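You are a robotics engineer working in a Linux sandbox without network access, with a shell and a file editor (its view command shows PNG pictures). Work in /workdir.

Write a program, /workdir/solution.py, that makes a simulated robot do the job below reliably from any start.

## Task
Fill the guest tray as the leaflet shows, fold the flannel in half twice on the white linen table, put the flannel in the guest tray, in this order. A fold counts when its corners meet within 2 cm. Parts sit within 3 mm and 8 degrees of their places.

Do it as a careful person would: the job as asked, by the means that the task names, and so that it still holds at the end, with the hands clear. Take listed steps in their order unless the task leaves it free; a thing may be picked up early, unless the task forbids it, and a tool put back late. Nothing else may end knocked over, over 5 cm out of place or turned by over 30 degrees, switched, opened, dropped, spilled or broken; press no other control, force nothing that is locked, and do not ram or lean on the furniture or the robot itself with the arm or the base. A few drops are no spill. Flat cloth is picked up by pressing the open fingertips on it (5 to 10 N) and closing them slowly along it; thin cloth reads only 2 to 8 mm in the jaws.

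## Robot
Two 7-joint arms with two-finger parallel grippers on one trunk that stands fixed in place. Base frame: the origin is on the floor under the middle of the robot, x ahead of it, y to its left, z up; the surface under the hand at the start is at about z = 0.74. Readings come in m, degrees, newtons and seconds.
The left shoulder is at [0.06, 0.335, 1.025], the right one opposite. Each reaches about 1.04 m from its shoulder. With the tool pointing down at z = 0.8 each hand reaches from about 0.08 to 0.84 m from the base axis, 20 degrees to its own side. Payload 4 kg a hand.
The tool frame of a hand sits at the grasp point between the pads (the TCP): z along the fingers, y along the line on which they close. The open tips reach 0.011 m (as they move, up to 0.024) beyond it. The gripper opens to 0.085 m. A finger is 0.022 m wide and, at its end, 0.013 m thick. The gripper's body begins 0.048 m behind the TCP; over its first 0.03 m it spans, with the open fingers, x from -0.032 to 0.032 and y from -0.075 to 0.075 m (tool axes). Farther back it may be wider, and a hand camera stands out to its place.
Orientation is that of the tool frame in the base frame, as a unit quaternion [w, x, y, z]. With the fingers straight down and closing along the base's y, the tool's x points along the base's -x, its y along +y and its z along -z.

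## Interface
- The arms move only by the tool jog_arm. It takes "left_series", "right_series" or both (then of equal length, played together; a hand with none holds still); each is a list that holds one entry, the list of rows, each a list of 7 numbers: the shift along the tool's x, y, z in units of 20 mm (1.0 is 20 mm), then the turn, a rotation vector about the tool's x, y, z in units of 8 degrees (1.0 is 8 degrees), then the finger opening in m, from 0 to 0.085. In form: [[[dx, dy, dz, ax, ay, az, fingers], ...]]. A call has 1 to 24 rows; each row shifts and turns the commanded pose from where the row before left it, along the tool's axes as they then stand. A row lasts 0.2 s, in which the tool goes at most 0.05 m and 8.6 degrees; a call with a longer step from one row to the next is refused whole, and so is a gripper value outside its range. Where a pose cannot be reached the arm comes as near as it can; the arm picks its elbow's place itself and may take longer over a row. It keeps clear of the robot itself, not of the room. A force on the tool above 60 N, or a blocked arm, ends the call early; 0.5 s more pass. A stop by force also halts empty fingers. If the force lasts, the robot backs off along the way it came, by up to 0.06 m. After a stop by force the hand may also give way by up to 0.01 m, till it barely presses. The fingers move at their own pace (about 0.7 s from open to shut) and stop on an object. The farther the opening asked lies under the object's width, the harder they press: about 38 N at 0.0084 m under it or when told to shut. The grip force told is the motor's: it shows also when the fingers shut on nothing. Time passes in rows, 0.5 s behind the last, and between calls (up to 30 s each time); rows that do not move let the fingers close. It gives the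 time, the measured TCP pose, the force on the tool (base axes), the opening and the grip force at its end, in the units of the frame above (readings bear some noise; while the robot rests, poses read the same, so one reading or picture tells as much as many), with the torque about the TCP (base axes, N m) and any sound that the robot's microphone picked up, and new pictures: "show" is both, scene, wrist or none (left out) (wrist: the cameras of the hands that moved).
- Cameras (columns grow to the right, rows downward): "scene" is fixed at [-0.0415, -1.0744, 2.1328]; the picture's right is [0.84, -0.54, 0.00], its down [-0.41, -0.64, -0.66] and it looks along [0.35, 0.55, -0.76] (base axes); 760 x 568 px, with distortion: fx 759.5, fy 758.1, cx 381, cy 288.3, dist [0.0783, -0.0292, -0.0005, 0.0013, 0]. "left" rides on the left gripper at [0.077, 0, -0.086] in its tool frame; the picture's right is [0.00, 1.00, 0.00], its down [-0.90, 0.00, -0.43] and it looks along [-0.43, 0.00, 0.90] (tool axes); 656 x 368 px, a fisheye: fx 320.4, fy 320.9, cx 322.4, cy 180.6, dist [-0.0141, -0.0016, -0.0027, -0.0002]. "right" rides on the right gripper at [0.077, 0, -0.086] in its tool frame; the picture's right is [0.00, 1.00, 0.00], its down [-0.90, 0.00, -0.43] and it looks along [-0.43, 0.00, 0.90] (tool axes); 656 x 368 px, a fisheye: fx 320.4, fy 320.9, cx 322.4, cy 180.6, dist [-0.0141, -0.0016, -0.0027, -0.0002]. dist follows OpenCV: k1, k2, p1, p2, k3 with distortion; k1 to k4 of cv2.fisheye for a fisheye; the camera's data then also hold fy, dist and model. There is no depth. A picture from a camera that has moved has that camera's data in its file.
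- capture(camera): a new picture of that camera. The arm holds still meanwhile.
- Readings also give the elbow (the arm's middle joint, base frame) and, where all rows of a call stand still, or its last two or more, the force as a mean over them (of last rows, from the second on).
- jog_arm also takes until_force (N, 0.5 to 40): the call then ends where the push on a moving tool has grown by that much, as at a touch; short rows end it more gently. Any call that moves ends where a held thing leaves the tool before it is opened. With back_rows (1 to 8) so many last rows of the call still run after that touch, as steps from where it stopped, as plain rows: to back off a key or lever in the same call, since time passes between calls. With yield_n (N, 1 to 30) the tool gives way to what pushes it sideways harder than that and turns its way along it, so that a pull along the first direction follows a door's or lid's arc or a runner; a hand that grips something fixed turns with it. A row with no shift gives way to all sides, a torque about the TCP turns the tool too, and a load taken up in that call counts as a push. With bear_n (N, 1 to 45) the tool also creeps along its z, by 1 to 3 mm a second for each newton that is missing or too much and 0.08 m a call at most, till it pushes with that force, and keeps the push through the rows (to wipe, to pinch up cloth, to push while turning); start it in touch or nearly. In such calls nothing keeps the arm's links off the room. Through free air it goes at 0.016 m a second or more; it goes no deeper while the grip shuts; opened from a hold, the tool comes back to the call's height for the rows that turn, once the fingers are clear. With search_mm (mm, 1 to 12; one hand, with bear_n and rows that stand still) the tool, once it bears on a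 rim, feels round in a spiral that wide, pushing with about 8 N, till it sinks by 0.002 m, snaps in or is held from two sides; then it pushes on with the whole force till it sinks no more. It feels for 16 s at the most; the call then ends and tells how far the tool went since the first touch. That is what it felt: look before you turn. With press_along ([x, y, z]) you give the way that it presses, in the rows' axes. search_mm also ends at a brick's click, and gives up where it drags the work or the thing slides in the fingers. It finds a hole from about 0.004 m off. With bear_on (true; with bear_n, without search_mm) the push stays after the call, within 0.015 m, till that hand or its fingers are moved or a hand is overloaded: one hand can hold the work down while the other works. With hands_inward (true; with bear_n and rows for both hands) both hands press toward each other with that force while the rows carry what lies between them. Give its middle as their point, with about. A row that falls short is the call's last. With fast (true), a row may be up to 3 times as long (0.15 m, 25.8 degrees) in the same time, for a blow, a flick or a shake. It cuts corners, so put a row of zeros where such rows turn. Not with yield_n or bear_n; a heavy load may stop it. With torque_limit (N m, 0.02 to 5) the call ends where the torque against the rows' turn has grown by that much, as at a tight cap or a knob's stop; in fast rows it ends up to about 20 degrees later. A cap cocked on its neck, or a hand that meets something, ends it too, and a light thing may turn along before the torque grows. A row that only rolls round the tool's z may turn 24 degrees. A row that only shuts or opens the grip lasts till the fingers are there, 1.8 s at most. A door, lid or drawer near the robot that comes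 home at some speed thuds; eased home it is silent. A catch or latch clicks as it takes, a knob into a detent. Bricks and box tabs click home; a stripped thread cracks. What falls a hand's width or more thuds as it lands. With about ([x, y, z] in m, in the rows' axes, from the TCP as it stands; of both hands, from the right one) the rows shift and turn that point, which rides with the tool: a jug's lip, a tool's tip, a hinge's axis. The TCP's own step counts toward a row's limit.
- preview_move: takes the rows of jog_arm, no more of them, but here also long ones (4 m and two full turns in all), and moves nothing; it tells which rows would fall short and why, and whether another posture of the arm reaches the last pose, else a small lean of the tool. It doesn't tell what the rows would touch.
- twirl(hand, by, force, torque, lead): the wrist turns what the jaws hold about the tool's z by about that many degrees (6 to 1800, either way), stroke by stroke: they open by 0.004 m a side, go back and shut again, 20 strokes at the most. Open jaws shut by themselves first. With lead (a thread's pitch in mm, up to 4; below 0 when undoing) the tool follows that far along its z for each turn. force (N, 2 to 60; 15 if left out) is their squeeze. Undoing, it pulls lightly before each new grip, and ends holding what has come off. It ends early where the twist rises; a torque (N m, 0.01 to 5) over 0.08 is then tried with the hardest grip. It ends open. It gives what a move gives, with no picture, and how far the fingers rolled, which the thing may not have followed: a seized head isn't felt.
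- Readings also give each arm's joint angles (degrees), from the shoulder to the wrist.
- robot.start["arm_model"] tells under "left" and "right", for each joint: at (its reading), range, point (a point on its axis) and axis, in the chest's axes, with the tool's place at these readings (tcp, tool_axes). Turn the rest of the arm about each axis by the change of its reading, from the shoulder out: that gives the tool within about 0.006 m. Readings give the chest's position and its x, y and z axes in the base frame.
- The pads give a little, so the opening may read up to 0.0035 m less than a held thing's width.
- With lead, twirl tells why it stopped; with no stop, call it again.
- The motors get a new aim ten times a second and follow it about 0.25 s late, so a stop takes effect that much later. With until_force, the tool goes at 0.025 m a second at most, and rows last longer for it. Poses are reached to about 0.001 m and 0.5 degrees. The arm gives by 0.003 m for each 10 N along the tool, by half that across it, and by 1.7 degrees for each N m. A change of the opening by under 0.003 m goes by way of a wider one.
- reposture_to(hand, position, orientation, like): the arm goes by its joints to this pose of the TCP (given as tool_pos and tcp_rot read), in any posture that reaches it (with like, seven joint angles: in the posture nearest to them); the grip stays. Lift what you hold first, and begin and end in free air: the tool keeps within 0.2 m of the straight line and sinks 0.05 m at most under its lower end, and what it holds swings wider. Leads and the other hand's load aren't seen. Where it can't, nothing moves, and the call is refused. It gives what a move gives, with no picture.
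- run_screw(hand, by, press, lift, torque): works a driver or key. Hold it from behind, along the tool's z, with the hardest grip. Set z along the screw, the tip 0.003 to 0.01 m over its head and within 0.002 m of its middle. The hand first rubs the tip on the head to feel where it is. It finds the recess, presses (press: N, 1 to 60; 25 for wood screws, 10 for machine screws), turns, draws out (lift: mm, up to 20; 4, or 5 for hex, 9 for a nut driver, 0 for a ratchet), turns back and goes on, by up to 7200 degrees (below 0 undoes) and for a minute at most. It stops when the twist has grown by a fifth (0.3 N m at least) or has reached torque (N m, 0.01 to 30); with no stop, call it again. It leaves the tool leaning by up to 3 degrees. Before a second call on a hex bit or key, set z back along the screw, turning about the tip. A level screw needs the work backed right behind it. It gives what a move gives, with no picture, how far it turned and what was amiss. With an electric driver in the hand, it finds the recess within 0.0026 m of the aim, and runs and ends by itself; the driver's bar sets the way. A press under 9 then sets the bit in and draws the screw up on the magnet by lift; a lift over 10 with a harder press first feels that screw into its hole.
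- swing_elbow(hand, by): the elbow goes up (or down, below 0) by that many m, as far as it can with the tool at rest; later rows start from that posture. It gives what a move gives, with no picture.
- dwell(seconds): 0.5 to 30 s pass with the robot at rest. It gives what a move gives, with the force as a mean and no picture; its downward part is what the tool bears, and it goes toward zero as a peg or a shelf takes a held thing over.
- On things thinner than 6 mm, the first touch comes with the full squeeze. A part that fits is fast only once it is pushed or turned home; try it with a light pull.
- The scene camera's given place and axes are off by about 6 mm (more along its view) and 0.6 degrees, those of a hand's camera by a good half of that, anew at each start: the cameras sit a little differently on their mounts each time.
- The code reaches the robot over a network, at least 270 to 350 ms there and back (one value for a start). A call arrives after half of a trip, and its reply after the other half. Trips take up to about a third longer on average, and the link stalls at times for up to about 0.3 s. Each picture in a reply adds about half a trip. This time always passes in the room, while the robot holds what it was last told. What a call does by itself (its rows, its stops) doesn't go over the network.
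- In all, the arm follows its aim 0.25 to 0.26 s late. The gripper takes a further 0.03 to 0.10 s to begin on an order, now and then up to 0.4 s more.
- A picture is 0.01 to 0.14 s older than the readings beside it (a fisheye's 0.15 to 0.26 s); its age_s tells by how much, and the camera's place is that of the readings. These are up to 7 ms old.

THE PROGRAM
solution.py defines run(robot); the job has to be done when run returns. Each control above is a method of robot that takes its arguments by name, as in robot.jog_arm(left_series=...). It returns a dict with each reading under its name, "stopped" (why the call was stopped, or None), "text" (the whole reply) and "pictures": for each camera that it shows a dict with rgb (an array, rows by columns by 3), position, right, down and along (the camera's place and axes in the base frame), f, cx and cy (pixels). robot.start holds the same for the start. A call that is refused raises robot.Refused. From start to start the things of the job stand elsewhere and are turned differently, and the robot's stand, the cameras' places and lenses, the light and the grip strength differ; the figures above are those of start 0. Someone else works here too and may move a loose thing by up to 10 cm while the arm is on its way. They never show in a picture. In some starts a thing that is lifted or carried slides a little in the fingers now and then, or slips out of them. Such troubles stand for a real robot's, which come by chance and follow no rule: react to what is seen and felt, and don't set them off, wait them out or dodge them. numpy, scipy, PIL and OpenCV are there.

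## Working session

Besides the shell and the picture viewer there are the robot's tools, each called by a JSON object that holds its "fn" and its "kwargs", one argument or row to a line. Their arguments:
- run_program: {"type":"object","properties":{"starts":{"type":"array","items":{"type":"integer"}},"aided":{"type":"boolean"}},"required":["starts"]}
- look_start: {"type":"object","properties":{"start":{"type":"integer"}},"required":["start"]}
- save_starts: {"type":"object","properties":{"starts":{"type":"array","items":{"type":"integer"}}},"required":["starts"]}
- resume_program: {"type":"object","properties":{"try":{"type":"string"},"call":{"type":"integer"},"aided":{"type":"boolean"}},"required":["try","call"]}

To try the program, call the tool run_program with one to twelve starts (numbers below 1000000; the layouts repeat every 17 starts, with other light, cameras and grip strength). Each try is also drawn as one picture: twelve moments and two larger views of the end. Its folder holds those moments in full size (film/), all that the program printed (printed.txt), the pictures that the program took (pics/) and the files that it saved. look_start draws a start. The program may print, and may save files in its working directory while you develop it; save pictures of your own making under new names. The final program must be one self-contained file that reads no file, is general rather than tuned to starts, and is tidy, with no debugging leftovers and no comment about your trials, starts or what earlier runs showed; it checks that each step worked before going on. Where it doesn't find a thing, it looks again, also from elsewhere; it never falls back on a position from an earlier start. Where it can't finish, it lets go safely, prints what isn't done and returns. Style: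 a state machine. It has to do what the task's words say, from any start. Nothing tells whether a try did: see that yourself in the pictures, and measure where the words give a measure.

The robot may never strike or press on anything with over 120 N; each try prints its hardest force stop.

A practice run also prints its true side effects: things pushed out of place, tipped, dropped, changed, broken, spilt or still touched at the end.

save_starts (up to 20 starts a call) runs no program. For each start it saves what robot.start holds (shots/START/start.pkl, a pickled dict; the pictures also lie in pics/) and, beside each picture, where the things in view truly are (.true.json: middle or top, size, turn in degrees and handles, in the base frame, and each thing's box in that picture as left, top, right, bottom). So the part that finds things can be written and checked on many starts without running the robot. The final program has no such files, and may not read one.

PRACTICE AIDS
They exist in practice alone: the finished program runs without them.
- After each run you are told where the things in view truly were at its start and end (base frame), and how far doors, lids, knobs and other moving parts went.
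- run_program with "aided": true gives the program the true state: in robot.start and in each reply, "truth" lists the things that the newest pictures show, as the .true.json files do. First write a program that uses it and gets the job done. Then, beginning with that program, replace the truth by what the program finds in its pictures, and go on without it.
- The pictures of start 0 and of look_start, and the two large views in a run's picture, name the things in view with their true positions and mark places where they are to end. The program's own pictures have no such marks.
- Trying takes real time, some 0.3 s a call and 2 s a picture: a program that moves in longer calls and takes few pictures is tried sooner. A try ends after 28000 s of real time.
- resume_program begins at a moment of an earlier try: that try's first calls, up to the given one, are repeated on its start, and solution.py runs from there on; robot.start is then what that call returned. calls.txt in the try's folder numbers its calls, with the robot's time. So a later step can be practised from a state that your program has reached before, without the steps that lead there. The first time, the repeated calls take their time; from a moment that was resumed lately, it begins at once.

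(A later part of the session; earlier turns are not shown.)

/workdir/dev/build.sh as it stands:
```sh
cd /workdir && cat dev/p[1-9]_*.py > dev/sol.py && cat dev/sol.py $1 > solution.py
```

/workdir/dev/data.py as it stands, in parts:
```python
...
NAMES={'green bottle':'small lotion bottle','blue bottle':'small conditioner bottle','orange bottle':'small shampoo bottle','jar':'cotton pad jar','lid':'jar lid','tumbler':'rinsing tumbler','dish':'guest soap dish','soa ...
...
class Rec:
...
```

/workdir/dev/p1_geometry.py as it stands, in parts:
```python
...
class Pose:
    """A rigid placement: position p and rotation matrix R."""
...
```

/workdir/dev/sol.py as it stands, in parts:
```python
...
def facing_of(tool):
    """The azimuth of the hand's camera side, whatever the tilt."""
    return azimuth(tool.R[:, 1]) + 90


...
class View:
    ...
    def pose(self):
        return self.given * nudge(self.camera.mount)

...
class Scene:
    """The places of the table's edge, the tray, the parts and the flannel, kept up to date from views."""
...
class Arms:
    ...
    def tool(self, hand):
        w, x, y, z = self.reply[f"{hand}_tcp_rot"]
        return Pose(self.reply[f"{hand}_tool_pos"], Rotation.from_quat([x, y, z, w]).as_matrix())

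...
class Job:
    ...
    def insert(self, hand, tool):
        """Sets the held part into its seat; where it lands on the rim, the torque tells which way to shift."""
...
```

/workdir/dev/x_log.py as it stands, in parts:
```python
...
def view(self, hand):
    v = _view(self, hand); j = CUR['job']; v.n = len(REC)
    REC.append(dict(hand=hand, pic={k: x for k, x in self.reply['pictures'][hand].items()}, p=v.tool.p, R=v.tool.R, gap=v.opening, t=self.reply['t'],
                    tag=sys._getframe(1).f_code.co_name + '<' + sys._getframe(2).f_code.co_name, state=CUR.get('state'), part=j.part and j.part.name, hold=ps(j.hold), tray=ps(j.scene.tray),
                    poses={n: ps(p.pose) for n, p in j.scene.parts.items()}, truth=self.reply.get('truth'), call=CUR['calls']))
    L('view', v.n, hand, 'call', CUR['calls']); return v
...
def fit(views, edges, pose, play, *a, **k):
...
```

```bash
cd /workdir && cat dev/p3_view.py dev/p4_fit.py dev/p5_scene.py
```

```text
# ---------------------------------------------------------------------------
# Pictures
# ---------------------------------------------------------------------------

# Hue, its spread, the least saturation and the greatest brightness.
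COLOURS = {"wood": (63, 8, 0.3, 2.0), "yellow": (77, 6, 0.42, 2.0), "orange": (55, 12, 0.42, 2.0),
           "brown": (46, 13, 0.16, 0.55), "pink": (26, 16, 0.12, 2.0), "green": (156, 22, 0.14, 2.0),
           "teal": (-151, 14, 0.3, 2.0), "blue": (-115, 16, 0.2, 2.0)}


def gaze(target, facing, distance, slant=0.0):
    """The tool pose whose camera looks at `target`; `slant` swings the look towards `facing`."""
    R = pointing(facing, np.degrees(np.arcsin(-CAMERA_AXIS[0])) + slant)
    return Pose(np.asarray(target) - R @ (distance * CAMERA_AXIS + CAMERA), R)


class Camera:
    """What is learnt about one hand camera: how it sits on its mount, and its colour cast."""

    def __init__(self):
        self.mount = np.zeros(6)
        self.white = None


def nudge(step):
    """The small motion given by a shift and a rotation vector."""
    return Pose(step[:3], Rotation.from_rotvec(step[3:]).as_matrix())


class Sheet:
    """A raster on the table: rows run along x, columns along y."""

    def __init__(self, low, high, cell):
        self.low, self.cell = np.array(low[:2]), cell
        self.xy = np.stack(np.meshgrid(*(np.arange(a, b, cell) for a, b in zip(low[:2], high[:2])), indexing="ij"), -1)

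    def points(self, height):
        return np.dstack([self.xy, np.full(self.xy.shape[:2], TABLE + height)])

    def lay(self, views, image_of, height):
        """The views' images as they fall on the plane at `height`, averaged, and where any is seen."""
        total, count = np.zeros((2, *self.xy.shape[:2]), np.float32)
        for view in views:
            pixels = view.project(self.points(height))
            seen = view.sees(pixels)
            total += seen * view.sample(image_of(view).astype(np.float32), pixels)
            count += seen
        return total / np.maximum(count, 1), count > 0

    def stencil(self, prism, yaw, reach):
        """The distance from the prism's side for the cells around a middle one."""
        ticks = np.arange(-int(reach / self.cell), int(reach / self.cell) + 1) * self.cell
        cells = np.stack(np.meshgrid(ticks, ticks, [-1.0], indexing="ij"), -1)[:, :, 0]
        return distance_to(prism._replace(wall=0.0), cells @ rot("z", yaw))


class View:
    """One picture of a hand camera."""

    def __init__(self, picture, camera, tool, opening):
        self.rgb, self.camera, self.tool = np.asarray(picture["rgb"]), camera, tool
        # The place that comes with the picture is offset against the tool's reading, which the hand goes by.
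        self.given = Pose(tool(CAMERA), np.array([picture[k] for k in ("right", "down", "along")]).T)
        self.focal = np.array([picture["f"], picture["fy"]])
        self.centre = np.array([picture["cx"], picture["cy"]])
        self.warp = np.r_[np.asarray(picture["dist"])[::-1], 1.0]
        self.opening = opening
        self.clear = self.clear_of_hand()
        self.tones = self.balanced()

    @property
    def pose(self):
        return self.given * nudge(self.camera.mount)

    def project(self, points, mount=None):
        pose = self.pose if mount is None else self.given * nudge(mount)
        local = pose.inverse()(points)
        radius = np.hypot(local[..., 0], local[..., 1]) + 1e-12
        angle = np.arctan2(radius, local[..., 2])
        bent = angle * np.polyval(self.warp, np.minimum(angle, 1.3) ** 2)
        return local[..., :2] * (bent / radius)[..., None] * self.focal + self.centre

    def silhouette(self, clouds, grow=0):
        """The pixels covered by convex clouds of points."""
        mask = np.zeros(self.rgb.shape[:2], np.uint8)
        for cloud in clouds:
            cv2.fillConvexPoly(mask, cv2.convexHull(np.round(self.project(cloud)).astype(np.int32)), 1)
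        return cv2.dilate(mask, np.ones((2 * grow + 1,) * 2, np.uint8)) > 0

    def clear_of_hand(self):
        """The pixels that show the room rather than the hand or the lens's rim."""
        y, tip = self.opening / 2, tip_reach(self.opening)
        clouds = [self.tool(list(product(*box))) for box in hand_boxes(self.opening)[:6]]
        clouds.append(self.tool(list(product((-0.02, 0.02), (-0.035, 0.035), (-0.052, -0.07)))))
        for side in (-1, 1):
            link = [(x, side * at, z) for x in (-0.019, 0.019) for at, z in
                    ((y, tip - 0.044), (y + 0.014, tip - 0.044), (0.006, -0.077), (0.02, -0.077))]
            clouds.append(self.tool(link))
        rows, columns = np.indices(self.rgb.shape[:2])
        inside = np.hypot(columns - self.centre[0], rows - self.centre[1]) < 315
        inside[:3] = inside[-3:] = False
        return inside & ~self.silhouette(clouds, 4 if self.camera.mount.any() else 14)

    def balanced(self):
        """Brightness, red against green and yellow against blue, with the table's white as (1, 0, 0)."""
        smooth = cv2.GaussianBlur(self.rgb.astype(np.float32), (0, 0), 0.7)
        if self.camera.white is None:
            pixels = self.project(Sheet((0.45, -0.5), (0.78, 0.6), 0.01).points(0.0))
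            colours = self.sample(smooth, pixels[self.sees(pixels)])
            white = np.median(colours[colours[:, 2] >= np.percentile(colours[:, 2], 70)], axis=0)
            self.camera.white = white / white.mean()
        red, green, blue = cv2.split(smooth / self.camera.white)
        level = max(10.0, np.percentile(np.maximum(red, green)[self.clear], 75))
        return np.dstack([(red + green + blue) / 3, red - green, (red + green) / 2 - blue]) / np.float32(level)

    @cached_property
    def colours(self):
        """Hue, saturation and brightness of each pixel."""
        light, reddish, yellowish = cv2.split(cv2.GaussianBlur(self.tones, (0, 0), 1.0))
        return np.degrees(np.arctan2(yellowish, reddish)), np.hypot(reddish, yellowish) / (light + 0.04), light

    def coloured(self, name):
        """The pixels that have the named colour."""
        hue, saturation, light = self.colours
        middle, spread, least, brightest = COLOURS[name]
        return (np.abs(wrap(hue - middle)) < spread) & (saturation > least) & (light < brightest)

    def sample(self, image, pixels):
        flat = pixels.reshape(-1, 2).astype(np.float32)
        padded = np.resize(flat, (-(-len(flat) // 1024), 1024, 2))
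        values = cv2.remap(image, padded[..., 0], padded[..., 1], cv2.INTER_LINEAR)
        return values.reshape(-1, *image.shape[2:])[:len(flat)].reshape(pixels.shape[:-1] + image.shape[2:])

    def sees(self, pixels, mask=None):
        return self.sample((self.clear if mask is None else mask).astype(np.uint8), pixels) > 0


# ---------------------------------------------------------------------------
# Fitting shapes to pictures
# ---------------------------------------------------------------------------

TONE_WEIGHTS = np.array([0.5, 3.0, 2.0])
FAINTEST_EDGE = 0.025
# How far a shape is expected to be off: shift along and turn about its x, y and z (radians).
SLIDING = np.array([0.02, 0.02, 0, 0, 0, 0])
TURNING = np.array([0.02, 0.02, 0, 0, 0, 0.3])
MOUNT_PLAY = np.array([0.005, 0.005, 0.005, 0.01, 0.01, 0.01])

# `share` of the `count` points of the shape's edges that are in view lie on edges of the pictures.
Match = namedtuple("Match", "pose share count")


def contour(view, edge, pose):
    """Points along an edge as the view sees it, and the same a little farther along."""
    line = edge.points
    if edge.solid:
        rays = unit(view.pose.inverse()(pose(line)))
        ahead = unit(rays.mean(0))
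        across = unit(np.cross(ahead, (0.1, 1.0, 0.0)))
        flat = rays @ np.array([across, np.cross(ahead, across)]).T / np.maximum(rays @ ahead, 0.02)[:, None]
        line = line[cv2.convexHull(flat.astype(np.float32), returnPoints=False)[:, 0]]
    line = np.vstack([line, line[:1]])
    along = np.r_[0, np.cumsum(np.linalg.norm(np.diff(view.project(pose(line)), axis=0), axis=1))]
    at = np.linspace(0, along[-1], max(12, int(along[-1] / 3)), endpoint=False)
    return [np.array([np.interp((at + ahead) % along[-1], along, c) for c in line.T]).T for ahead in (0, -2, 2)]


def edge_points(view, edges, pose, hidden, reach):
    """Looks for a shape's edges within `reach` pixels of where they should be.

    Gives the shape's points that are in view, their normals in the picture, the places
    found for them, and whether an edge was found there.
    """
    found = []
    for index, edge in enumerate(edges):
        points, before, after = contour(view, edge, pose)
        pixels = view.project(pose(points))
        normals = unit(view.project(pose(after)) - view.project(pose(before)))[:, ::-1] * [1, -1]
        normals *= np.sign(np.sum(normals * (pixels - pixels.mean(0))))
        free = view.clear & ~view.silhouette([pose(e.points) for e in edges[index + 1:] if e.solid]) & ~hidden
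        keep = view.sees(pixels + 2 * normals, free) & view.sees(pixels - 2 * normals, free)
        if not keep.any():
            continue
        points, pixels, normals = points[keep], pixels[keep], normals[keep]
        steps = np.arange(-reach - 1.5, reach + 1.6, 0.5)
        probes = pixels[:, None] + steps[:, None] * normals[:, None]
        profile = view.sample(view.tones, probes)
        slope = profile[:, :-4] - profile[:, 4:]
        strength = np.linalg.norm(slope * TONE_WEIGHTS, axis=-1) if edge.contrast is None else slope @ edge.contrast
        strength, steps = strength * view.sees(probes, free)[:, 2:-2], steps[2:-2]
        best = 1 + np.argmax((strength * np.exp(-0.5 * (steps / reach) ** 2))[:, 1:-1], axis=1)
        low, peak, high = (strength[np.arange(len(best)), best + k] for k in (-1, 0, 1))
        offset = steps[best] + 0.5 * np.clip(0.5 * (high - low) / np.maximum(2 * peak - low - high, 1e-6), -1, 1)
        found.append((points, normals, pixels + offset[:, None] * normals,
                      (peak > FAINTEST_EDGE) & (peak > 0.97 * np.maximum(low, high))))
    return [np.concatenate(column) for column in zip(*found)]


def fit(views, edges, pose, play, reaches=(10, 6, 4, 2.5, 2), others=(), frame=None, calibrate=False):
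    """Moves a shape till its edges lie on those in the pictures.

    `play` counts along the axes of `frame`, else the shape's own.  `others` are clouds
    that may hide it.  With `calibrate` the cameras' mounts are fitted as well.
    """
    frame = frame or pose
    inner = frame.inverse() * pose
    cameras = list({view.camera: None for view in views}) if calibrate else []
    scale = np.concatenate([play] + [MOUNT_PLAY] * len(cameras))
    free = np.flatnonzero(scale)
    state = np.concatenate([np.zeros(6)] + [camera.mount for camera in cameras])
    hidden = [view.silhouette(others, 3) for view in views]

    def misses(state):
        moved = frame * nudge(state[:6]) * inner
        mounts = dict(zip(cameras, state[6:].reshape(-1, 6)))
        return np.concatenate([np.sum((view.project(moved(points), mounts.get(view.camera)) - aims) * normals, axis=1)
                               for view, (points, normals, aims, _) in sightings])

    for reach in reaches:
        sightings = [(view, edge_points(view, edges, pose, mask, reach)) for view, mask in zip(views, hidden)]
        sightings = [(view, found) for view, found in sightings if found]
        if not sightings:
            return Match(pose, 0.0, 0)
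        valid = np.concatenate([found[3] for _, found in sightings])
        miss = misses(state)
        slopes = np.array([misses(state + 1e-3 * scale * (np.arange(len(state)) == i)) - miss for i in free]).T * 1e3
        step = np.zeros(len(free))
        for _ in range(4):
            weights = valid / (1 + ((miss + slopes @ step) / max(0.5, reach / 4)) ** 2)
            step = -np.linalg.solve(slopes.T * weights @ slopes + np.eye(len(free)),
                                    slopes.T * weights @ miss + state[free] / scale[free])
        state[free] += step * scale[free]
        pose = frame * nudge(state[:6]) * inner
        for camera, mount in zip(cameras, state[6:].reshape(-1, 6)):
            camera.mount = mount.copy()
    return Match(pose, float(np.mean(valid & (np.abs(misses(state)) < 1.3))), len(valid))


# ---------------------------------------------------------------------------
# Finding the table's edge, the tray and the parts
# ---------------------------------------------------------------------------

WORKSPACE = ((0.28, -0.78), (1.06, 0.8))


def peaks(sheet, evidence, kernels, count):
    """The poses at which a kernel (given for each yaw) fits the evidence best, with their scores."""
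    scores = np.array([cv2.filter2D(evidence, -1, kernel.astype(np.float32), borderType=cv2.BORDER_CONSTANT)
                       for kernel in kernels.values()])
    best, found = scores.max(0), []
    for _ in range(count):
        cell = np.unravel_index(np.argmax(best), best.shape)
        found.append((upright(sheet.xy[cell], list(kernels)[np.argmax(scores[:, cell[0], cell[1]])]), best[cell]))
        best = np.where(np.linalg.norm(sheet.xy - sheet.xy[cell], axis=-1) < 0.03, -np.inf, best)
    return found


def balance(positive, negative):
    return positive / positive.sum() - negative / negative.sum()


def spot_tray(views):
    """Where the tray seems to be, both ways round."""
    sheet = Sheet(*WORKSPACE, 0.005)
    wood, _ = sheet.lay(views, lambda view: view.coloured("wood"), 0.02)
    stencils = {yaw: sheet.stencil(TRAY_PRISMS[0][1], yaw, 0.23) for yaw in range(-90, 90, 3)}
    (pose, score), = peaks(sheet, wood, {yaw: balance((d < 0) & (d > -0.04), (d > 0) & (d < 0.02))
                                         for yaw, d in stencils.items()}, 1)
    return [pose, pose * Pose(R=rot("z", 180))] if score > 0.35 else []


def spot_part(views, part, region, others):
    """Places within the region at which the part may stand."""
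    prism, sheet = part.prisms[0], Sheet(*region, 0.002)
    stencils = {yaw: sheet.stencil(prism, yaw, 0.06) for yaw in (range(-90, 90, 10) if part.oblong else [0])}
    if part.colour:
        kernels = {yaw: balance(d < 0, (d > 0.012) & (d < 0.025)) for yaw, d in stencils.items()}
    else:
        kernels = {yaw: balance(np.abs(d + 0.002) < 0.002, np.abs(np.abs(d + 0.002) - 0.008) < 0.003)
                   for yaw, d in stencils.items()}
    places = []
    for view in views:
        free = ~view.silhouette(others, 3)
        image = patches(view.coloured(part.colour) & free) if part.colour else bright_lines(view) * free
        evidence, _ = sheet.lay([view], lambda _: image, prism.top / 2 if part.colour else prism.top)
        places += [(score, pose) for pose, score in peaks(sheet, evidence, kernels, 3) if score > 0.15]
    distinct = []
    for _, pose in sorted(places, key=lambda place: -place[0]):
        if all(np.linalg.norm(pose.p - other.p) > 0.008 for other in distinct):
            distinct.append(pose)
    return distinct[:8]


def patches(mask):
    """The mask without specks, and with the gaps and holes in its patches filled."""
    mask = cv2.morphologyEx(mask.astype(np.uint8), cv2.MORPH_OPEN, np.ones((2, 2), np.uint8))
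    mask = cv2.morphologyEx(mask, cv2.MORPH_CLOSE, np.ones((11, 11), np.uint8))
    for outline in cv2.findContours(mask, cv2.RETR_EXTERNAL, cv2.CHAIN_APPROX_SIMPLE)[0]:
        cv2.fillConvexPoly(mask, cv2.convexHull(outline), 1)
    return mask


def bright_lines(view):
    """How clearly each pixel lies on a thin white line."""
    light = view.tones[..., 0]
    lines = cv2.morphologyEx(light, cv2.MORPH_TOPHAT, cv2.getStructuringElement(cv2.MORPH_ELLIPSE, (11, 11)))
    return np.clip(lines / (0.12 * light + 0.01), 0, 1) * (view.colours[1] < 0.12) * (light > 0.55)


def colour_share(views, part, pose, others):
    """How much of the part's place in the pictures has its colour."""
    good = total = 0
    for view in views:
        place = (view.silhouette([pose(part.bodies[0])]) & view.clear
                 & ~view.silhouette([pose(cloud) for cloud in part.bodies[1:]] + list(others)))
        fitting = view.coloured(part.colour) if part.colour else (view.colours[1] < 0.15) & (view.colours[2] > 0.3)
        good, total = good + np.sum(place & fitting), total + np.sum(place)
    return good / max(total, 1)


def confirm(views, part, pose, others=(), reaches=(10, 6, 4, 2.5, 2)):
    """Fits the part near `pose`; None if it isn't there."""
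    match = fit(views, part.edges, pose, TURNING if part.oblong else SLIDING, reaches, others)
    convincing = match.count >= 20 and match.share > 0.55 and colour_share(views, part, match.pose, others) > 0.25
    return match if convincing else None


def find_table_edge(views):
    """The x of the table's near edge."""
    sheet = Sheet((0.26, -0.5), (0.52, 0.6), 0.001)
    places = []
    for view in views:
        light, seen = sheet.lay([view], lambda view: view.tones[..., 0], 0.0)
        rise = (light[4:] - light[:-4]) * cv2.erode(seen.astype(np.uint8), np.ones((9, 9), np.uint8))[2:-2]
        places += list(sheet.xy[2 + np.argmax(rise, axis=0), 0, 0][rise.max(0) > 0.15])
    return float(np.median(places)) if len(places) > 100 else None


# ---------------------------------------------------------------------------
# What is known of the table
# ---------------------------------------------------------------------------

class Setback(Exception):
    """A step did not turn out as it should."""


class Scene:
    """The places of the table's edge, the tray, the parts and the flannel, kept up to date from views."""

    def __init__(self):
        self.edge = None
        self.tray = None
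        self.flannel = None
        self.steps = leaflet_steps()
        self.parts = {part.name: part for step in self.steps for part in step}
        self.seated = set()

    def seats(self, part):
        """The poses in which a part is in its place; the lid and the soap go by what holds them."""
        seat = self.tray * Pose(part.seat, rot("z", 90))
        holder = self.holder(part)
        if holder:
            seat = seat.shifted((holder.pose.p - self.tray(holder.seat)) * [1, 1, 0] * (0.5 if part.drop else 1))
        return [seat, seat * Pose(R=rot("z", 180))] if part.oblong else [seat]

    def holder(self, part):
        return next((other for other in self.parts.values() if other.name in self.seated
                     and other.seat[:2] == part.seat[:2] and other.seat[2] < part.seat[2]), None)

    def over_tray(self, point):
        return bool(np.all(np.abs(self.tray.inverse()(point)[:2]) < TRAY_HALF))

    def clouds(self, views=None, behind=None):
        """The parts' bodies; with `behind`, only those that may hide that part in the views."""
        def in_front(part):
            middle, other = (p.pose((0, 0, p.height / 2)) for p in (part, behind))
            return any(np.linalg.norm(middle - view.pose.p) < np.linalg.norm(other - view.pose.p) for view in views)

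        return [part.pose(cloud) for part in self.parts.values() if part.pose and part is not behind
                and (behind is None or in_front(part)) for cloud in part.bodies]

    def clutter(self, moving=None):
        clutter = Clutter(self.edge)
        for offset, prism in TRAY_PRISMS:
            clutter.add(self.tray * Pose(offset), [prism], 0.002 if prism.wall else 0.008)
        for part in self.parts.values():
            if part.pose and part is not moving:
                clutter.add(part.pose, part.prisms, 0.008 if moving and part is self.holder(moving) else 0.0)
        return clutter

    def move_tray(self, pose):
        """Notes a new pose of the tray; what is in it has gone along."""
        for part in self.parts.values():
            if self.tray and part.pose and self.over_tray(part.pose.p):
                part.pose = pose * self.tray.inverse() * part.pose
        self.tray = pose

    def find_tray(self, views):
        guesses = spot_tray(views)
        if self.seated and guesses:
            guesses = [min(guesses, key=self.tray.angle_to)]
        matches = [fit(views, TRAY_EDGES, guess, TURNING, (14, 8, 4)) for guess in guesses]
        if not matches:
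            raise Setback("the tray is not in sight")
        self.move_tray(max(matches, key=lambda match: match.share).pose)

    def check_tray(self, views, others=()):
        """Fits the tray anew; the others are what may hide it besides the parts."""
        match = fit(views, TRAY_EDGES, self.tray, TURNING, (8, 4, 2.5, 2), self.clouds() + list(others))
        if match.share < 0.55 and match.count > 30:
            raise Setback("the tray is not where it was")
        if match.count > 120:
            self.move_tray(match.pose)

    def check_part(self, views, part):
        """Fits a part anew near its known place and tells whether it is there."""
        match = confirm(views, part, part.pose, self.clouds(views, part))
        part.pose = match.pose if match else part.pose
        return match is not None

    def find_part(self, views, part):
        """Looks for a part all over the table; its pose is None if it isn't seen."""
        part.pose = None
        region = ((self.edge, WORKSPACE[0][1]), (self.edge + 0.66, self.tray.p[1] + 0.1))
        others = self.clouds() + [self.tray(TRAY_BODY)]
        matches = [confirm(views, part, pose) for pose in spot_part(views, part, region, others)]
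        best = max(filter(None, matches), key=lambda match: match.share, default=None)
        part.pose = best and best.pose
```

```bash
cd /workdir && grep -n -A28 "PLACE" runs/024_start14/log.txt | head -50; cat dev/data.py
```

```text
25:  71.9 PLACE call 18
26-  75.1 view 13 right call 19
27-  75.1   fit check_tray tray [13] share 0.94 n 51 d [0.1 -0.2 0.0] [0.0 0.0 0.0]
28-  75.1   fit seen_in_hand orange bottle [13] share 0.93 n 82 d [0.9 0.7 -2.0] [-0.2 -3.8 -0.1]
29-  86.5   call 25  r [735.1 35.4 812.6] F[-3.1, -1.6, 4.7] T[-0.03, 0.08, -0.03] gap 28.5
30-  98.2   call 34  r [732.2 34.0 811.8] F[2.6, 1.3, 2.1] T[0.02, -0.14, 0.02] gap 28.5
31- 103.1 SETBACK it does not go in
32- 106.3 SEARCH call 40
33- 109.6 view 14 right call 41
34- 109.6   fit check_part green bottle [14] share 0.00 n 0 d [0.0 0.0 0.0] [0.0 0.0 0.0]
35- 109.6   fit check_part blue bottle [14] share 0.87 n 39 d [-0.9 -0.8 0.0] [0.0 0.0 0.0]
36- 109.6   fit check_part jar [14] share 0.82 n 22 d [-0.2 -0.2 0.0] [0.0 0.0 0.0]
37- 109.6   fit check_part lid [14] share 0.98 n 44 d [-0.7 -0.2 0.0] [0.0 0.0 0.0]
38- 109.6   fit check_part tumbler [14] share 0.98 n 50 d [-0.8 -1.3 0.0] [0.0 0.0 0.0]
39- 109.6   fit check_part dish [14] share 0.89 n 97 d [-0.5 -0.3 0.0] [0.0 0.0 -0.0]
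40- 109.6   fit check_part soap [14] share 0.00 n 0 d [0.0 -0.0 0.0] [0.0 0.0 0.0]
41- 112.5 view 15 right call 42
42- 112.5   fit check_part green bottle [14, 15] share 0.90 n 40 d [-0.2 -0.6 0.0] [0.0 0.0 0.0]
43- 112.5   fit check_part blue bottle [14, 15] share 0.86 n 77 d [0.3 0.1 0.0] [0.0 0.0 0.0]
44- 112.5   fit check_part jar [14, 15] share 0.91 n 91 d [-0.3 -0.4 0.0] [0.0 0.0 0.0]
45- 112.5   fit check_part lid [14, 15] share 0.90 n 92 d [0.1 -0.1 0.0] [0.0 0.0 0.0]
46- 112.5   fit check_part tumbler [14, 15] share 0.92 n 104 d [0.2 0.6 0.0] [0.0 0.0 0.0]
47- 112.5   fit check_part dish [14, 15] share 0.86 n 196 d [0.2 -0.2 0.0] [0.0 0.0 -0.0]
48- 112.5   fit check_part soap [14, 15] share 0.97 n 39 d [-0.6 -0.2 0.0] [0.0 0.0 -0.0]
49- 117.3 view 16 right call 43
50- 122.0 view 17 right call 44
51- 126.8 view 18 right call 45
52- 131.1 view 19 right call 46
53- 131.1 SETBACK not found: orange bottle
import sys,glob,pickle,time; sys.path.insert(0,'/workdir/dev')
from cam0 import truth, save, grid
from sol import *
NAMES={'green bottle':'small lotion bottle','blue bottle':'small conditioner bottle','orange bottle':'small shampoo bottle','jar':'cotton pad jar','lid':'jar lid','tumbler':'rinsing tumbler','dish':'guest soap dish','soap':'guest soap'}
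def views(i, run='02[12]', cams=None):
    log=pickle.load(open(glob.glob(f'/workdir/runs/{run}_start{i}/views.pkl')[0],'rb'))
    cams=cams or {h:Camera() for h in SIDE}
    return {(e['tag'],e['hand'][0]):View(e['pic'],cams[e['hand']],Pose(e['p'],e['R']),e['gap']) for e in log},cams
def true_tray(i):
    t=truth(i%17)['guest tray']; return upright(t['centre'],t['yaw']+90)
def true_part(i,name):
    t=truth(i%17)[NAMES[name]]; return upright(t['centre'],t['yaw'])
def bright(im): return np.clip(im*min(3,215/np.percentile(im,95)),0,255).astype(np.uint8)
def calibrated(i):
    p,R,cs=pickle.load(open('/workdir/tmp/calib.pkl','rb'))[i]; cams={h:Camera() for h in SIDE}
    for h in cams: cams[h].mount,cams[h].white=cs[h]
    return views(i,cams=cams)[0],cams,Pose(p,R)
def overlay(v,edges,pose,half=40,zoom=3,centre=None,reach=3,others=()):
    c=v.project(pose(edges[0].points.mean(0)) if centre is None else centre)
    im=cv2.resize(cv2.getRectSubPix(bright(v.rgb),(2*half,2*half),tuple(map(float,c))),None,fx=zoom,fy=zoom,interpolation=cv2.INTER_CUBIC)
    f=edge_points(v,edges,pose,v.silhouette(others,3),reach)
    if f:
        to=lambda q:tuple(np.round((q-c+half)*zoom-.5).astype(int).tolist())
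        for q,a,ok in zip(v.project(pose(f[0])),f[2],f[3]):
            cv2.circle(im,to(q),1,(255,0,0),-1)
            if ok: cv2.circle(im,to(a),0,(0,255,0),-1)
    return im
class Rec:
    def __init__(s,run,start):
        s.dir=sorted(glob.glob(f'/workdir/runs/{run}*_start{start}'))[-1]; d=pickle.load(open(s.dir+'/rec.pkl','rb')); s.d=d; s.v=d['views']; s.edge=d['edge']
        s.cams={h:Camera() for h in SIDE}
        for h in SIDE: s.cams[h].mount,s.cams[h].white=d['cams'][h]
    def view(s,n):
        r=s.v[n]; pic=dict(r['pic']); pic['rgb']=cv2.imdecode(pic['rgb'],1)
        return View(pic,s.cams[r['hand']],Pose(r['p'],r['R']),r['gap'])
    def scene(s,n):
        r=s.v[n]; S=Scene(); S.edge=s.edge; S.tray=r['tray'] and Pose(*r['tray'])
        for k,p in r['poses'].items(): S.parts[k].pose=p and Pose(*p)
        return S
def draw(v,sets,reach=3,text=''):
    im=bright(v.rgb).copy()
    for edges,pose,others in sets:
        f=edge_points(v,edges,pose,v.silhouette(others,3),reach)
        if f:
            for q,a,ok in zip(v.project(pose(f[0])),f[2],f[3]):
                cv2.circle(im,tuple(np.round(q).astype(int).tolist()),1,(0,255,0) if ok and np.linalg.norm(a-q)<1.3 else (255,0,0),-1)
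    cv2.putText(im,text,(3,14),0,.5,(255,0,255),1); return im
def recal(R):
    for h in SIDE:
        vs=[R.view(n) for n in range(11) if R.v[n]['hand']==h]
        m=fit(vs,TRAY_EDGES,Pose(*R.v[12]['tray']),TURNING+[0,0,.002,0,0,0],(6,4,3,2,2),calibrate=True)
    return R
```

```bash
cd /workdir && awk '/^--- 20$/,/^--- 29$/' runs/024_start14/texts.txt | grep -v -E "left_|chest|elbow|joint" | cut -c1-330 | head -90; sed -n 20,28p runs/024_start14/calls.txt | cut -c1-300
```

```text
--- 20
t: 80.1
right_tool_pos: [0.7336, 0.0353, 0.8192]
right_tcp_rot: [-0.075, 0.917, 0.336, 0.203]
right_contact_force: [0.2, -0.3, -0.8]
right_wrist_torque: [-0.05, 0.01, -0.01]
right_finger_gap: 0.0285
right_gripper_force: 25.5
--- 21
t: 81.3
right_tool_pos: [0.7337, 0.0355, 0.8197]
right_tcp_rot: [-0.075, 0.917, 0.336, 0.204]
right_contact_force: [-0.3, -0.8, -0.6]
right_wrist_torque: [0.0, 0.01, 0.02]
right_finger_gap: 0.0285
right_gripper_force: 25.2
--- 22
t: 82.8
right_tool_pos: [0.7336, 0.0344, 0.81]
right_tcp_rot: [-0.075, 0.917, 0.336, 0.204]
right_contact_force: [0.6, 0.0, -0.5]
right_mean force: [0.1, 0.07, -0.41]
right_wrist_torque: [0.03, 0.0, 0.01]
right_finger_gap: 0.0285
right_gripper_force: 25.5
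--- 23
t: 83.8
right_tool_pos: [0.7333, 0.0346, 0.8165]
right_tcp_rot: [-0.075, 0.917, 0.336, 0.203]
right_contact_force: [0.3, 0.3, -0.3]
right_wrist_torque: [0.0, -0.04, 0.01]
right_finger_gap: 0.0285
right_gripper_force: 25.5
--- 24
t: 85.1
right_tool_pos: [0.7346, 0.0353, 0.8176]
right_tcp_rot: [-0.075, 0.917, 0.336, 0.203]
right_contact_force: [0.4, -0.7, -0.1]
right_wrist_torque: [0.01, 0.02, -0.02]
right_finger_gap: 0.0285
right_gripper_force: 25.6
--- 25
t: 86.5
right_tool_pos: [0.7351, 0.0354, 0.8126]
right_tcp_rot: [-0.076, 0.916, 0.336, 0.204]
right_contact_force: [-3.1, -1.6, 4.7]
right_mean force: [-0.84, -0.6, 1.56]
right_wrist_torque: [-0.03, 0.08, -0.03]
right_finger_gap: 0.0285
right_gripper_force: 24.9
--- 26
t: 87.6
right_tool_pos: [0.735, 0.0349, 0.8143]
right_tcp_rot: [-0.075, 0.917, 0.336, 0.204]
right_contact_force: [-0.1, 0.1, -1.1]
right_wrist_torque: [0.01, 0.01, -0.04]
right_finger_gap: 0.0285
right_gripper_force: 25.2
--- 27
t: 88.8
right_tool_pos: [0.7333, 0.0357, 0.8194]
right_tcp_rot: [-0.075, 0.917, 0.336, 0.204]
right_contact_force: [0.5, 0.7, -0.7]
right_wrist_torque: [0.01, 0.03, 0.01]
right_finger_gap: 0.0285
right_gripper_force: 25.7
--- 28
t: 90.4
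right_tool_pos: [0.734, 0.0352, 0.8101]
right_tcp_rot: [-0.075, 0.917, 0.336, 0.203]
right_contact_force: [-0.2, 0.0, -0.1]
right_mean force: [-0.09, -0.38, -0.24]
right_wrist_torque: [0.0, 0.01, 0.01]
right_finger_gap: 0.0285
right_gripper_force: 25.7
--- 29
20 80.1 s jog_arm
21 81.3 s jog_arm
22 82.8 s jog_arm
23 83.8 s jog_arm
24 85.1 s jog_arm
25 86.5 s jog_arm
26 87.6 s jog_arm
27 88.8 s jog_arm
28 90.4 s jog_arm
```

```bash
cd /workdir && cat tmp/t9.py; ls runs | tr '\n' ' '
```

```text
import sys; sys.path.insert(0,'dev')
from data import *
np.set_printoptions(precision=1,suppress=True,linewidth=200)
for st in (2,4,0,14):
    R=Rec('023',st); print('start',st,'tray off',(R.v[12]['tray'][0]-true_tray(st).p)*1e3)
    for n,r in enumerate(R.v):
        if r['hold'] is not None and (r['tag'].startswith('pick') or r['tag'].startswith('place') and r['poses'][r['part']] is None):
            t=[t for t in r['truth'] if t['name']==NAMES[r['part']]]
            if not t: continue
            p=Scene().parts[r['part']]; tool=Pose(r['p'],r['R']); c=(tool*Pose(*r['hold']))((0,0,p.height/2)); d=(np.array(t[0]['centre'])-c)*1e3
            if r['tag'].startswith('pick'): d0=d
            else: print(n,r['hand'][0],r['part'][:4],'true-believed: pick',d0,'place',d,' in tool',d@tool.R,'tilt',t[0]['tilt'],'facing %.0f'%facing_of(tool))
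002_start8 003_start0 004_start14 005_start14 006_start14 007_start14 008_start14 009_start14 010_start14 011_start14 012_start14 013_start8 014_start14 015_start14 016_start14 017_start14 018_start14 019_start14 020_start0 020_start13 020_start2 021_start0 021_start1 021_start10 021_start11 021_start2 021_start3 021_start4 021_start5 021_start6 021_start7 021_start8 021_start9 022_start12 022_start13 022_start14 022_start15 022_start16 023_start0 023_start14 023_start2 023_start4 024_start0 024_start1 024_start14 024_start15 024_start3 024_start5 024_start7 024_start8 
```

```bash
cd /workdir && sh dev/build.sh dev/x_log.py && cat > tmp/t10.py <<'E'
import sys; sys.path.insert(0,'dev')
from data import *
np.set_printoptions(precision=1,suppress=True,linewidth=200)
for st in (2,4,0,14):
    R=Rec('023',st); print('start',st)
    for n,r in enumerate(R.v):
        if r['hold'] is not None and (r['tag'].startswith('pick') or r['tag'].startswith('place') and r['poses'][r['part']] is None):
            t=[t for t in r['truth'] if t['name']==NAMES[r['part']]]
            if not t: continue
            p=Scene().parts[r['part']]; tool=Pose(r['p'],r['R']); P=tool*Pose(*r['hold']); c=P((0,0,p.height/2)); d=(np.array(t[0]['centre'])-c)*1e3
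            v=R.view(n)
            m=fit([v],p.edges,P,np.array([0.0007,0.0007,0.01,0,0,0]),(16,10,6,3))
            e=(m.pose.p-P.p)*1e3
            if r['tag'].startswith('pick'): d0,e0,m0=d,e,m
            else: print(n,r['hand'][0],r['part'][:4],'true',d0,d,'tilt',t[0]['tilt'],'| est',e0,e,'diff %.1f true %.1f'%(e[2]-e0[2],d[2]-d0[2]),'share %.2f %.2f n %d'%(m0.share,m.share,m.count))
E
python3 tmp/t10.py
```

```text
start 2
13 r blue true [-1.5 -0.7  0.6] [-1.2 -0.1  0.4] tilt 1 | est [-0.1  0.5  1.1] [-0.3  0.4  1.4] diff 0.2 true -0.2 share 0.64 0.50 n 96
17 r gree true [-0.4 -0.3  1.9] [0.1 0.3 2.2] tilt 1 | est [0.3 0.2 1.4] [0.6 0.4 2. ] diff 0.5 true 0.3 share 0.75 0.70 n 76
21 r oran true [-0.4  0.1  1.3] [-0.3 -0.   1.3] tilt 0 | est [1.1 0.9 2.1] [0.8 0.9 2.5] diff 0.4 true -0.0 share 0.75 0.67 n 98
25 r jar true [-1.2 -1.2 -0. ] [-1.7 -1.3  0.3] tilt 1 | est [-1.  -0.5 -0.4] [-0.4  0.4  2.6] diff 3.0 true 0.3 share 0.57 0.45 n 168
29 r lid true [ 2.6  0.8 -0.8] [ 2.   1.5 -0.4] tilt 0 | est [2.7 1.4 1.4] [ 1.6  1.4 -2.7] diff -4.2 true 0.4 share 0.49 0.81 n 84
33 r tumb true [-1.3 -0.6  0.3] [-1.  -0.7 -0.2] tilt 1 | est [-0.2  0.6  1.6] [-0.1  0.6  1.7] diff 0.1 true -0.5 share 0.97 0.98 n 100
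37 r dish true [-1.2 -1.4  0.1] [-0.4 -2.1  0.1] tilt 1 | est [-1.  -0.1  2.4] [-0.4 -0.5  1.8] diff -0.6 true -0.1 share 0.46 0.59 n 363
41 r soap true [ 0.8  1.4 -2.9] [-0.1  2.3 -3.2] tilt 0 | est [ 1.7  1.9 -2.9] [-0.4  3.7  0.6] diff 3.6 true -0.3 share 1.00 0.64 n 99
start 4
13 r oran true [-1.7 -0.7  0.6] [-0.7 -0.6  1. ] tilt 1 | est [-0.6 -0.4  2. ] [-0.6 -0.6  1.9] diff -0.0 true 0.4 share 1.00 0.79 n 81
17 r gree true [-4.4  0.8 -1.1] [-3.8 -1.7 -3.4] tilt 0 | est [-3.6  0.9  4.1] [-1.  -0.1 15.9] diff 11.7 true -2.3 share 0.84 0.75 n 67
21 r blue true [-5.  -0.3 -0.4] [-4.5 -1.2 -0.4] tilt 0 | est [-3.8 -0.6  1.4] [-0.2 -1.  10.1] diff 8.6 true -0.0 share 0.87 0.35 n 68
29 r jar true [-0.5 -0.1 -0.6] [-3.2 -1.4 -3.8] tilt 1 | est [-0.  -0.4  3.3] [-2.5 -1.  -2.5] diff -5.8 true -3.2 share 0.55 0.69 n 162
33 r lid true [-0.9 -0.1  1.1] [-0.2 -0.   0.6] tilt 0 | est [ 0.  -0.4  0.8] [ 0.2 -0.5 -0.3] diff -1.0 true -0.6 share 0.93 0.72 n 69
37 r tumb true [-0.7  0.3 -0.2] [-0.5 -0.2 -0.5] tilt 0 | est [-0.6 -0.5  0.8] [-0.4 -0.6  0.9] diff 0.1 true -0.3 share 0.93 0.97 n 74
41 r dish true [-0.4 -1.9  0.1] [ 0.5 -1.9 -0.3] tilt 0 | est [0.4 0.  2. ] [0.2 0.1 2. ] diff -0.0 true -0.4 share 0.64 0.62 n 280
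45 l dish true [ 0.6 -0.6 -2.8] [ 0.3 -0.4 -3.6] tilt 0 | est [ 0.3 -0.6 -2.7] [ 0.3 -1.  -2.3] diff 0.4 true -0.8 share 0.82 0.85 n 209
49 r soap true [-1.  -0.3 -1.3] [-0.1 -1.4 -1.3] tilt 0 | est [-0.8 -0.9 -1.9] [ 0.7 -0.7 -1.8] diff 0.2 true -0.0 share 1.00 1.00 n 76
53 l soap true [ 0.2 -3.1 -0.2] [ 0.3 -3.1 -0.1] tilt 0 | est [ 0.8 -3.7 -1.2] [ 1.4  0.5 11.3] diff 12.5 true 0.1 share 0.98 0.77 n 92
start 0
13 r oran true [-1.8 -1.1  0.2] [-1.5 -1.9 -3.2] tilt 0 | est [-1.4 -1.4  2.1] [-0.7 -1.9 -2.5] diff -4.6 true -3.5 share 0.87 0.88 n 68
start 14
13 r oran true [-0.7  1.1  0.6] [-1.3 -0.8  0.8] tilt 0 | est [-0.8 -0.4  0.9] [-0.2 -0.9  0.6] diff -0.4 true 0.2 share 0.77 0.78 n 81
```

```bash
cd /workdir && cat > tmp/t11.py <<'E'
import sys; sys.path.insert(0,'dev')
from data import *
np.set_printoptions(precision=1,suppress=True,linewidth=200)
for run,st in [a.split(':') for a in sys.argv[1:]]:
    R=Rec(run,st); print('run',run,'start',st)
    for n,r in enumerate(R.v):
        if r['hold'] is not None and r['tag'].startswith('pick'):
            t=[t for t in r['truth'] if t['name']==NAMES[r['part']]]; t0=[t for t in R.v[n-1]['truth'] if t['name']==NAMES[r['part']]]
            if not t or not t0: continue
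            p=Scene().parts[r['part']]; tool=Pose(r['p'],r['R']); P=tool*Pose(*r['hold']); c=P((0,0,p.height/2)); b=Pose(*r['poses'][r['part']])((0,0,p.height/2))
            print(n,r['hand'][0],r['part'][:4],'true before - seen',(t0[0]['centre']-b)*1e3,'true after - before',(np.array(t[0]['centre'])-t0[0]['centre'])*1e3,'tool*hold - seen',(c-b)*1e3,'facing %.0f tilt %.0f'%(facing_of(tool),180-tool.lean))
E
python3 tmp/t11.py 023:2 023:4 024:0 024:1 024:3 024:5 024:7 024:8 024:14 024:15
```

```text
run 023 start 2
12 r blue true before - seen [-0.1 -2.   0. ] true after - before [-1.  2.  0.] tool*hold - seen [ 0.4  0.7 -0.6] facing 20 tilt 0
16 r gree true before - seen [-0.6 -1.5  0. ] true after - before [0. 0. 0.] tool*hold - seen [-0.2 -1.2 -1.9] facing 0 tilt 15
20 r oran true before - seen [ 0.5 -1.9  0. ] true after - before [-1.  0.  0.] tool*hold - seen [-0.  -2.  -1.3] facing 30 tilt 0
24 r jar true before - seen [ 0.3 -2.   0. ] true after - before [-1.  0.  0.] tool*hold - seen [ 0.5 -0.8  0. ] facing 40 tilt 15
28 r lid true before - seen [-0.2 -2.3  0. ] true after - before [0. 2. 0.] tool*hold - seen [-2.8 -1.1  0.8] facing 20 tilt 0
32 r tumb true before - seen [ 0.9 -0.8  0.5] true after - before [ 0. -2.  0.] tool*hold - seen [ 2.3 -2.2  0.2] facing 30 tilt 0
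36 r dish true before - seen [ 0.5 -1.9  0. ] true after - before [0. 0. 0.] tool*hold - seen [ 1.7 -0.5 -0.1] facing 42 tilt 15
40 r soap true before - seen [-0.1 -2.3  0. ] true after - before [-1.  2.  0.] tool*hold - seen [-1.9 -1.7  2.9] facing 40 tilt 25
run 023 start 4
12 r oran true before - seen [-2.2  0.4  0. ] true after - before [0. 0. 0.] tool*hold - seen [-0.5  1.1 -0.6] facing 10 tilt 35
16 r gree true before - seen [-1.4  0.2  0. ] true after - before [0. 2. 0.] tool*hold - seen [2.9 1.5 1.1] facing -10 tilt 35
20 r blue true before - seen [-2.   0.1  0. ] true after - before [ 0. -2.  0.] tool*hold - seen [ 3.  -1.7  0.4] facing -0 tilt 25
24 r jar true before - seen [-1.  -0.1  0. ] true after - before [-1.  1.  0.] tool*hold - seen [-2.5  1.1 -0.6] facing 40 tilt 25
28 r jar true before - seen [-1.9  0.3  0. ] true after - before [ 1. -1.  0.] tool*hold - seen [-0.4 -0.6  0.6] facing 10 tilt 25
32 r lid true before - seen [-1.3  0.4  0. ] true after - before [-1.  1.  0.] tool*hold - seen [-1.5  1.5 -1.1] facing 10 tilt 25
36 r tumb true before - seen [-1.   0.4  0.5] true after - before [0. 1. 0.] tool*hold - seen [-0.3  1.2  0.7] facing 0 tilt 15
40 r dish true before - seen [-2.6 -1.3  0. ] true after - before [1. 0. 0.] tool*hold - seen [-1.2  0.5 -0.1] facing 90 tilt 0
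44 l dish true before - seen [-2.2 -0.4 -0.3] true after - before [4. 1. 0.] tool*hold - seen [1.2 1.2 2.5] facing -79 tilt 35
48 r soap true before - seen [-1.5  1.2  0. ] true after - before [0. 0. 0.] tool*hold - seen [-0.5  1.6  1.3] facing 9 tilt 0
52 l soap true before - seen [-3.1 -0.  -0.3] true after - before [2. 0. 0.] tool*hold - seen [-1.4  3.1 -0. ] facing -79 tilt 35
run 024 start 0
12 r oran true before - seen [-0.4 -0.   0. ] true after - before [0. 0. 0.] tool*hold - seen [-0.5 -0.2  0.2] facing 40 tilt 25
run 024 start 1
12 r oran true before - seen [-0.6  0.   0. ] true after - before [1. 0. 0.] tool*hold - seen [ 0.1 -0.4  0. ] facing 70 tilt 35
run 024 start 3
12 r oran true before - seen [-0.3 -0.7  0. ] true after - before [0. 0. 0.] tool*hold - seen [0.7 0.2 0.2] facing 30 tilt 25
run 024 start 5
12 r blue true before - seen [ 0.2 -0.9  0. ] true after - before [0. 1. 0.] tool*hold - seen [-0.   0.2  0.3] facing 10 tilt 0
run 024 start 7
12 r oran true before - seen [0.6 0.2 0. ] true after - before [0. 0. 0.] tool*hold - seen [ 0.1 -0.4 -0.2] facing 40 tilt 25
run 024 start 8
16 r oran true before - seen [-0.9 -0.5  0. ] true after - before [0. 0. 0.] tool*hold - seen [-0.4  0.4  0.5] facing 50 tilt 15
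run 024 start 14
12 r oran true before - seen [ 0.1 -0.2  0. ] true after - before [0. 0. 0.] tool*hold - seen [-0.2  0.3  0.2] facing -30 tilt 25
run 024 start 15
12 r oran true before - seen [ 0.  -0.5  0. ] true after - before [0. 0. 0.] tool*hold - seen [ 0.3  0.3 -0.5] facing 50 tilt 15
16 l oran true before - seen [0.6 0.9 1.5] true after - before [ 0. -1.  0.] tool*hold - seen [0.7 0.1 1.3] facing -13 tilt 25
```

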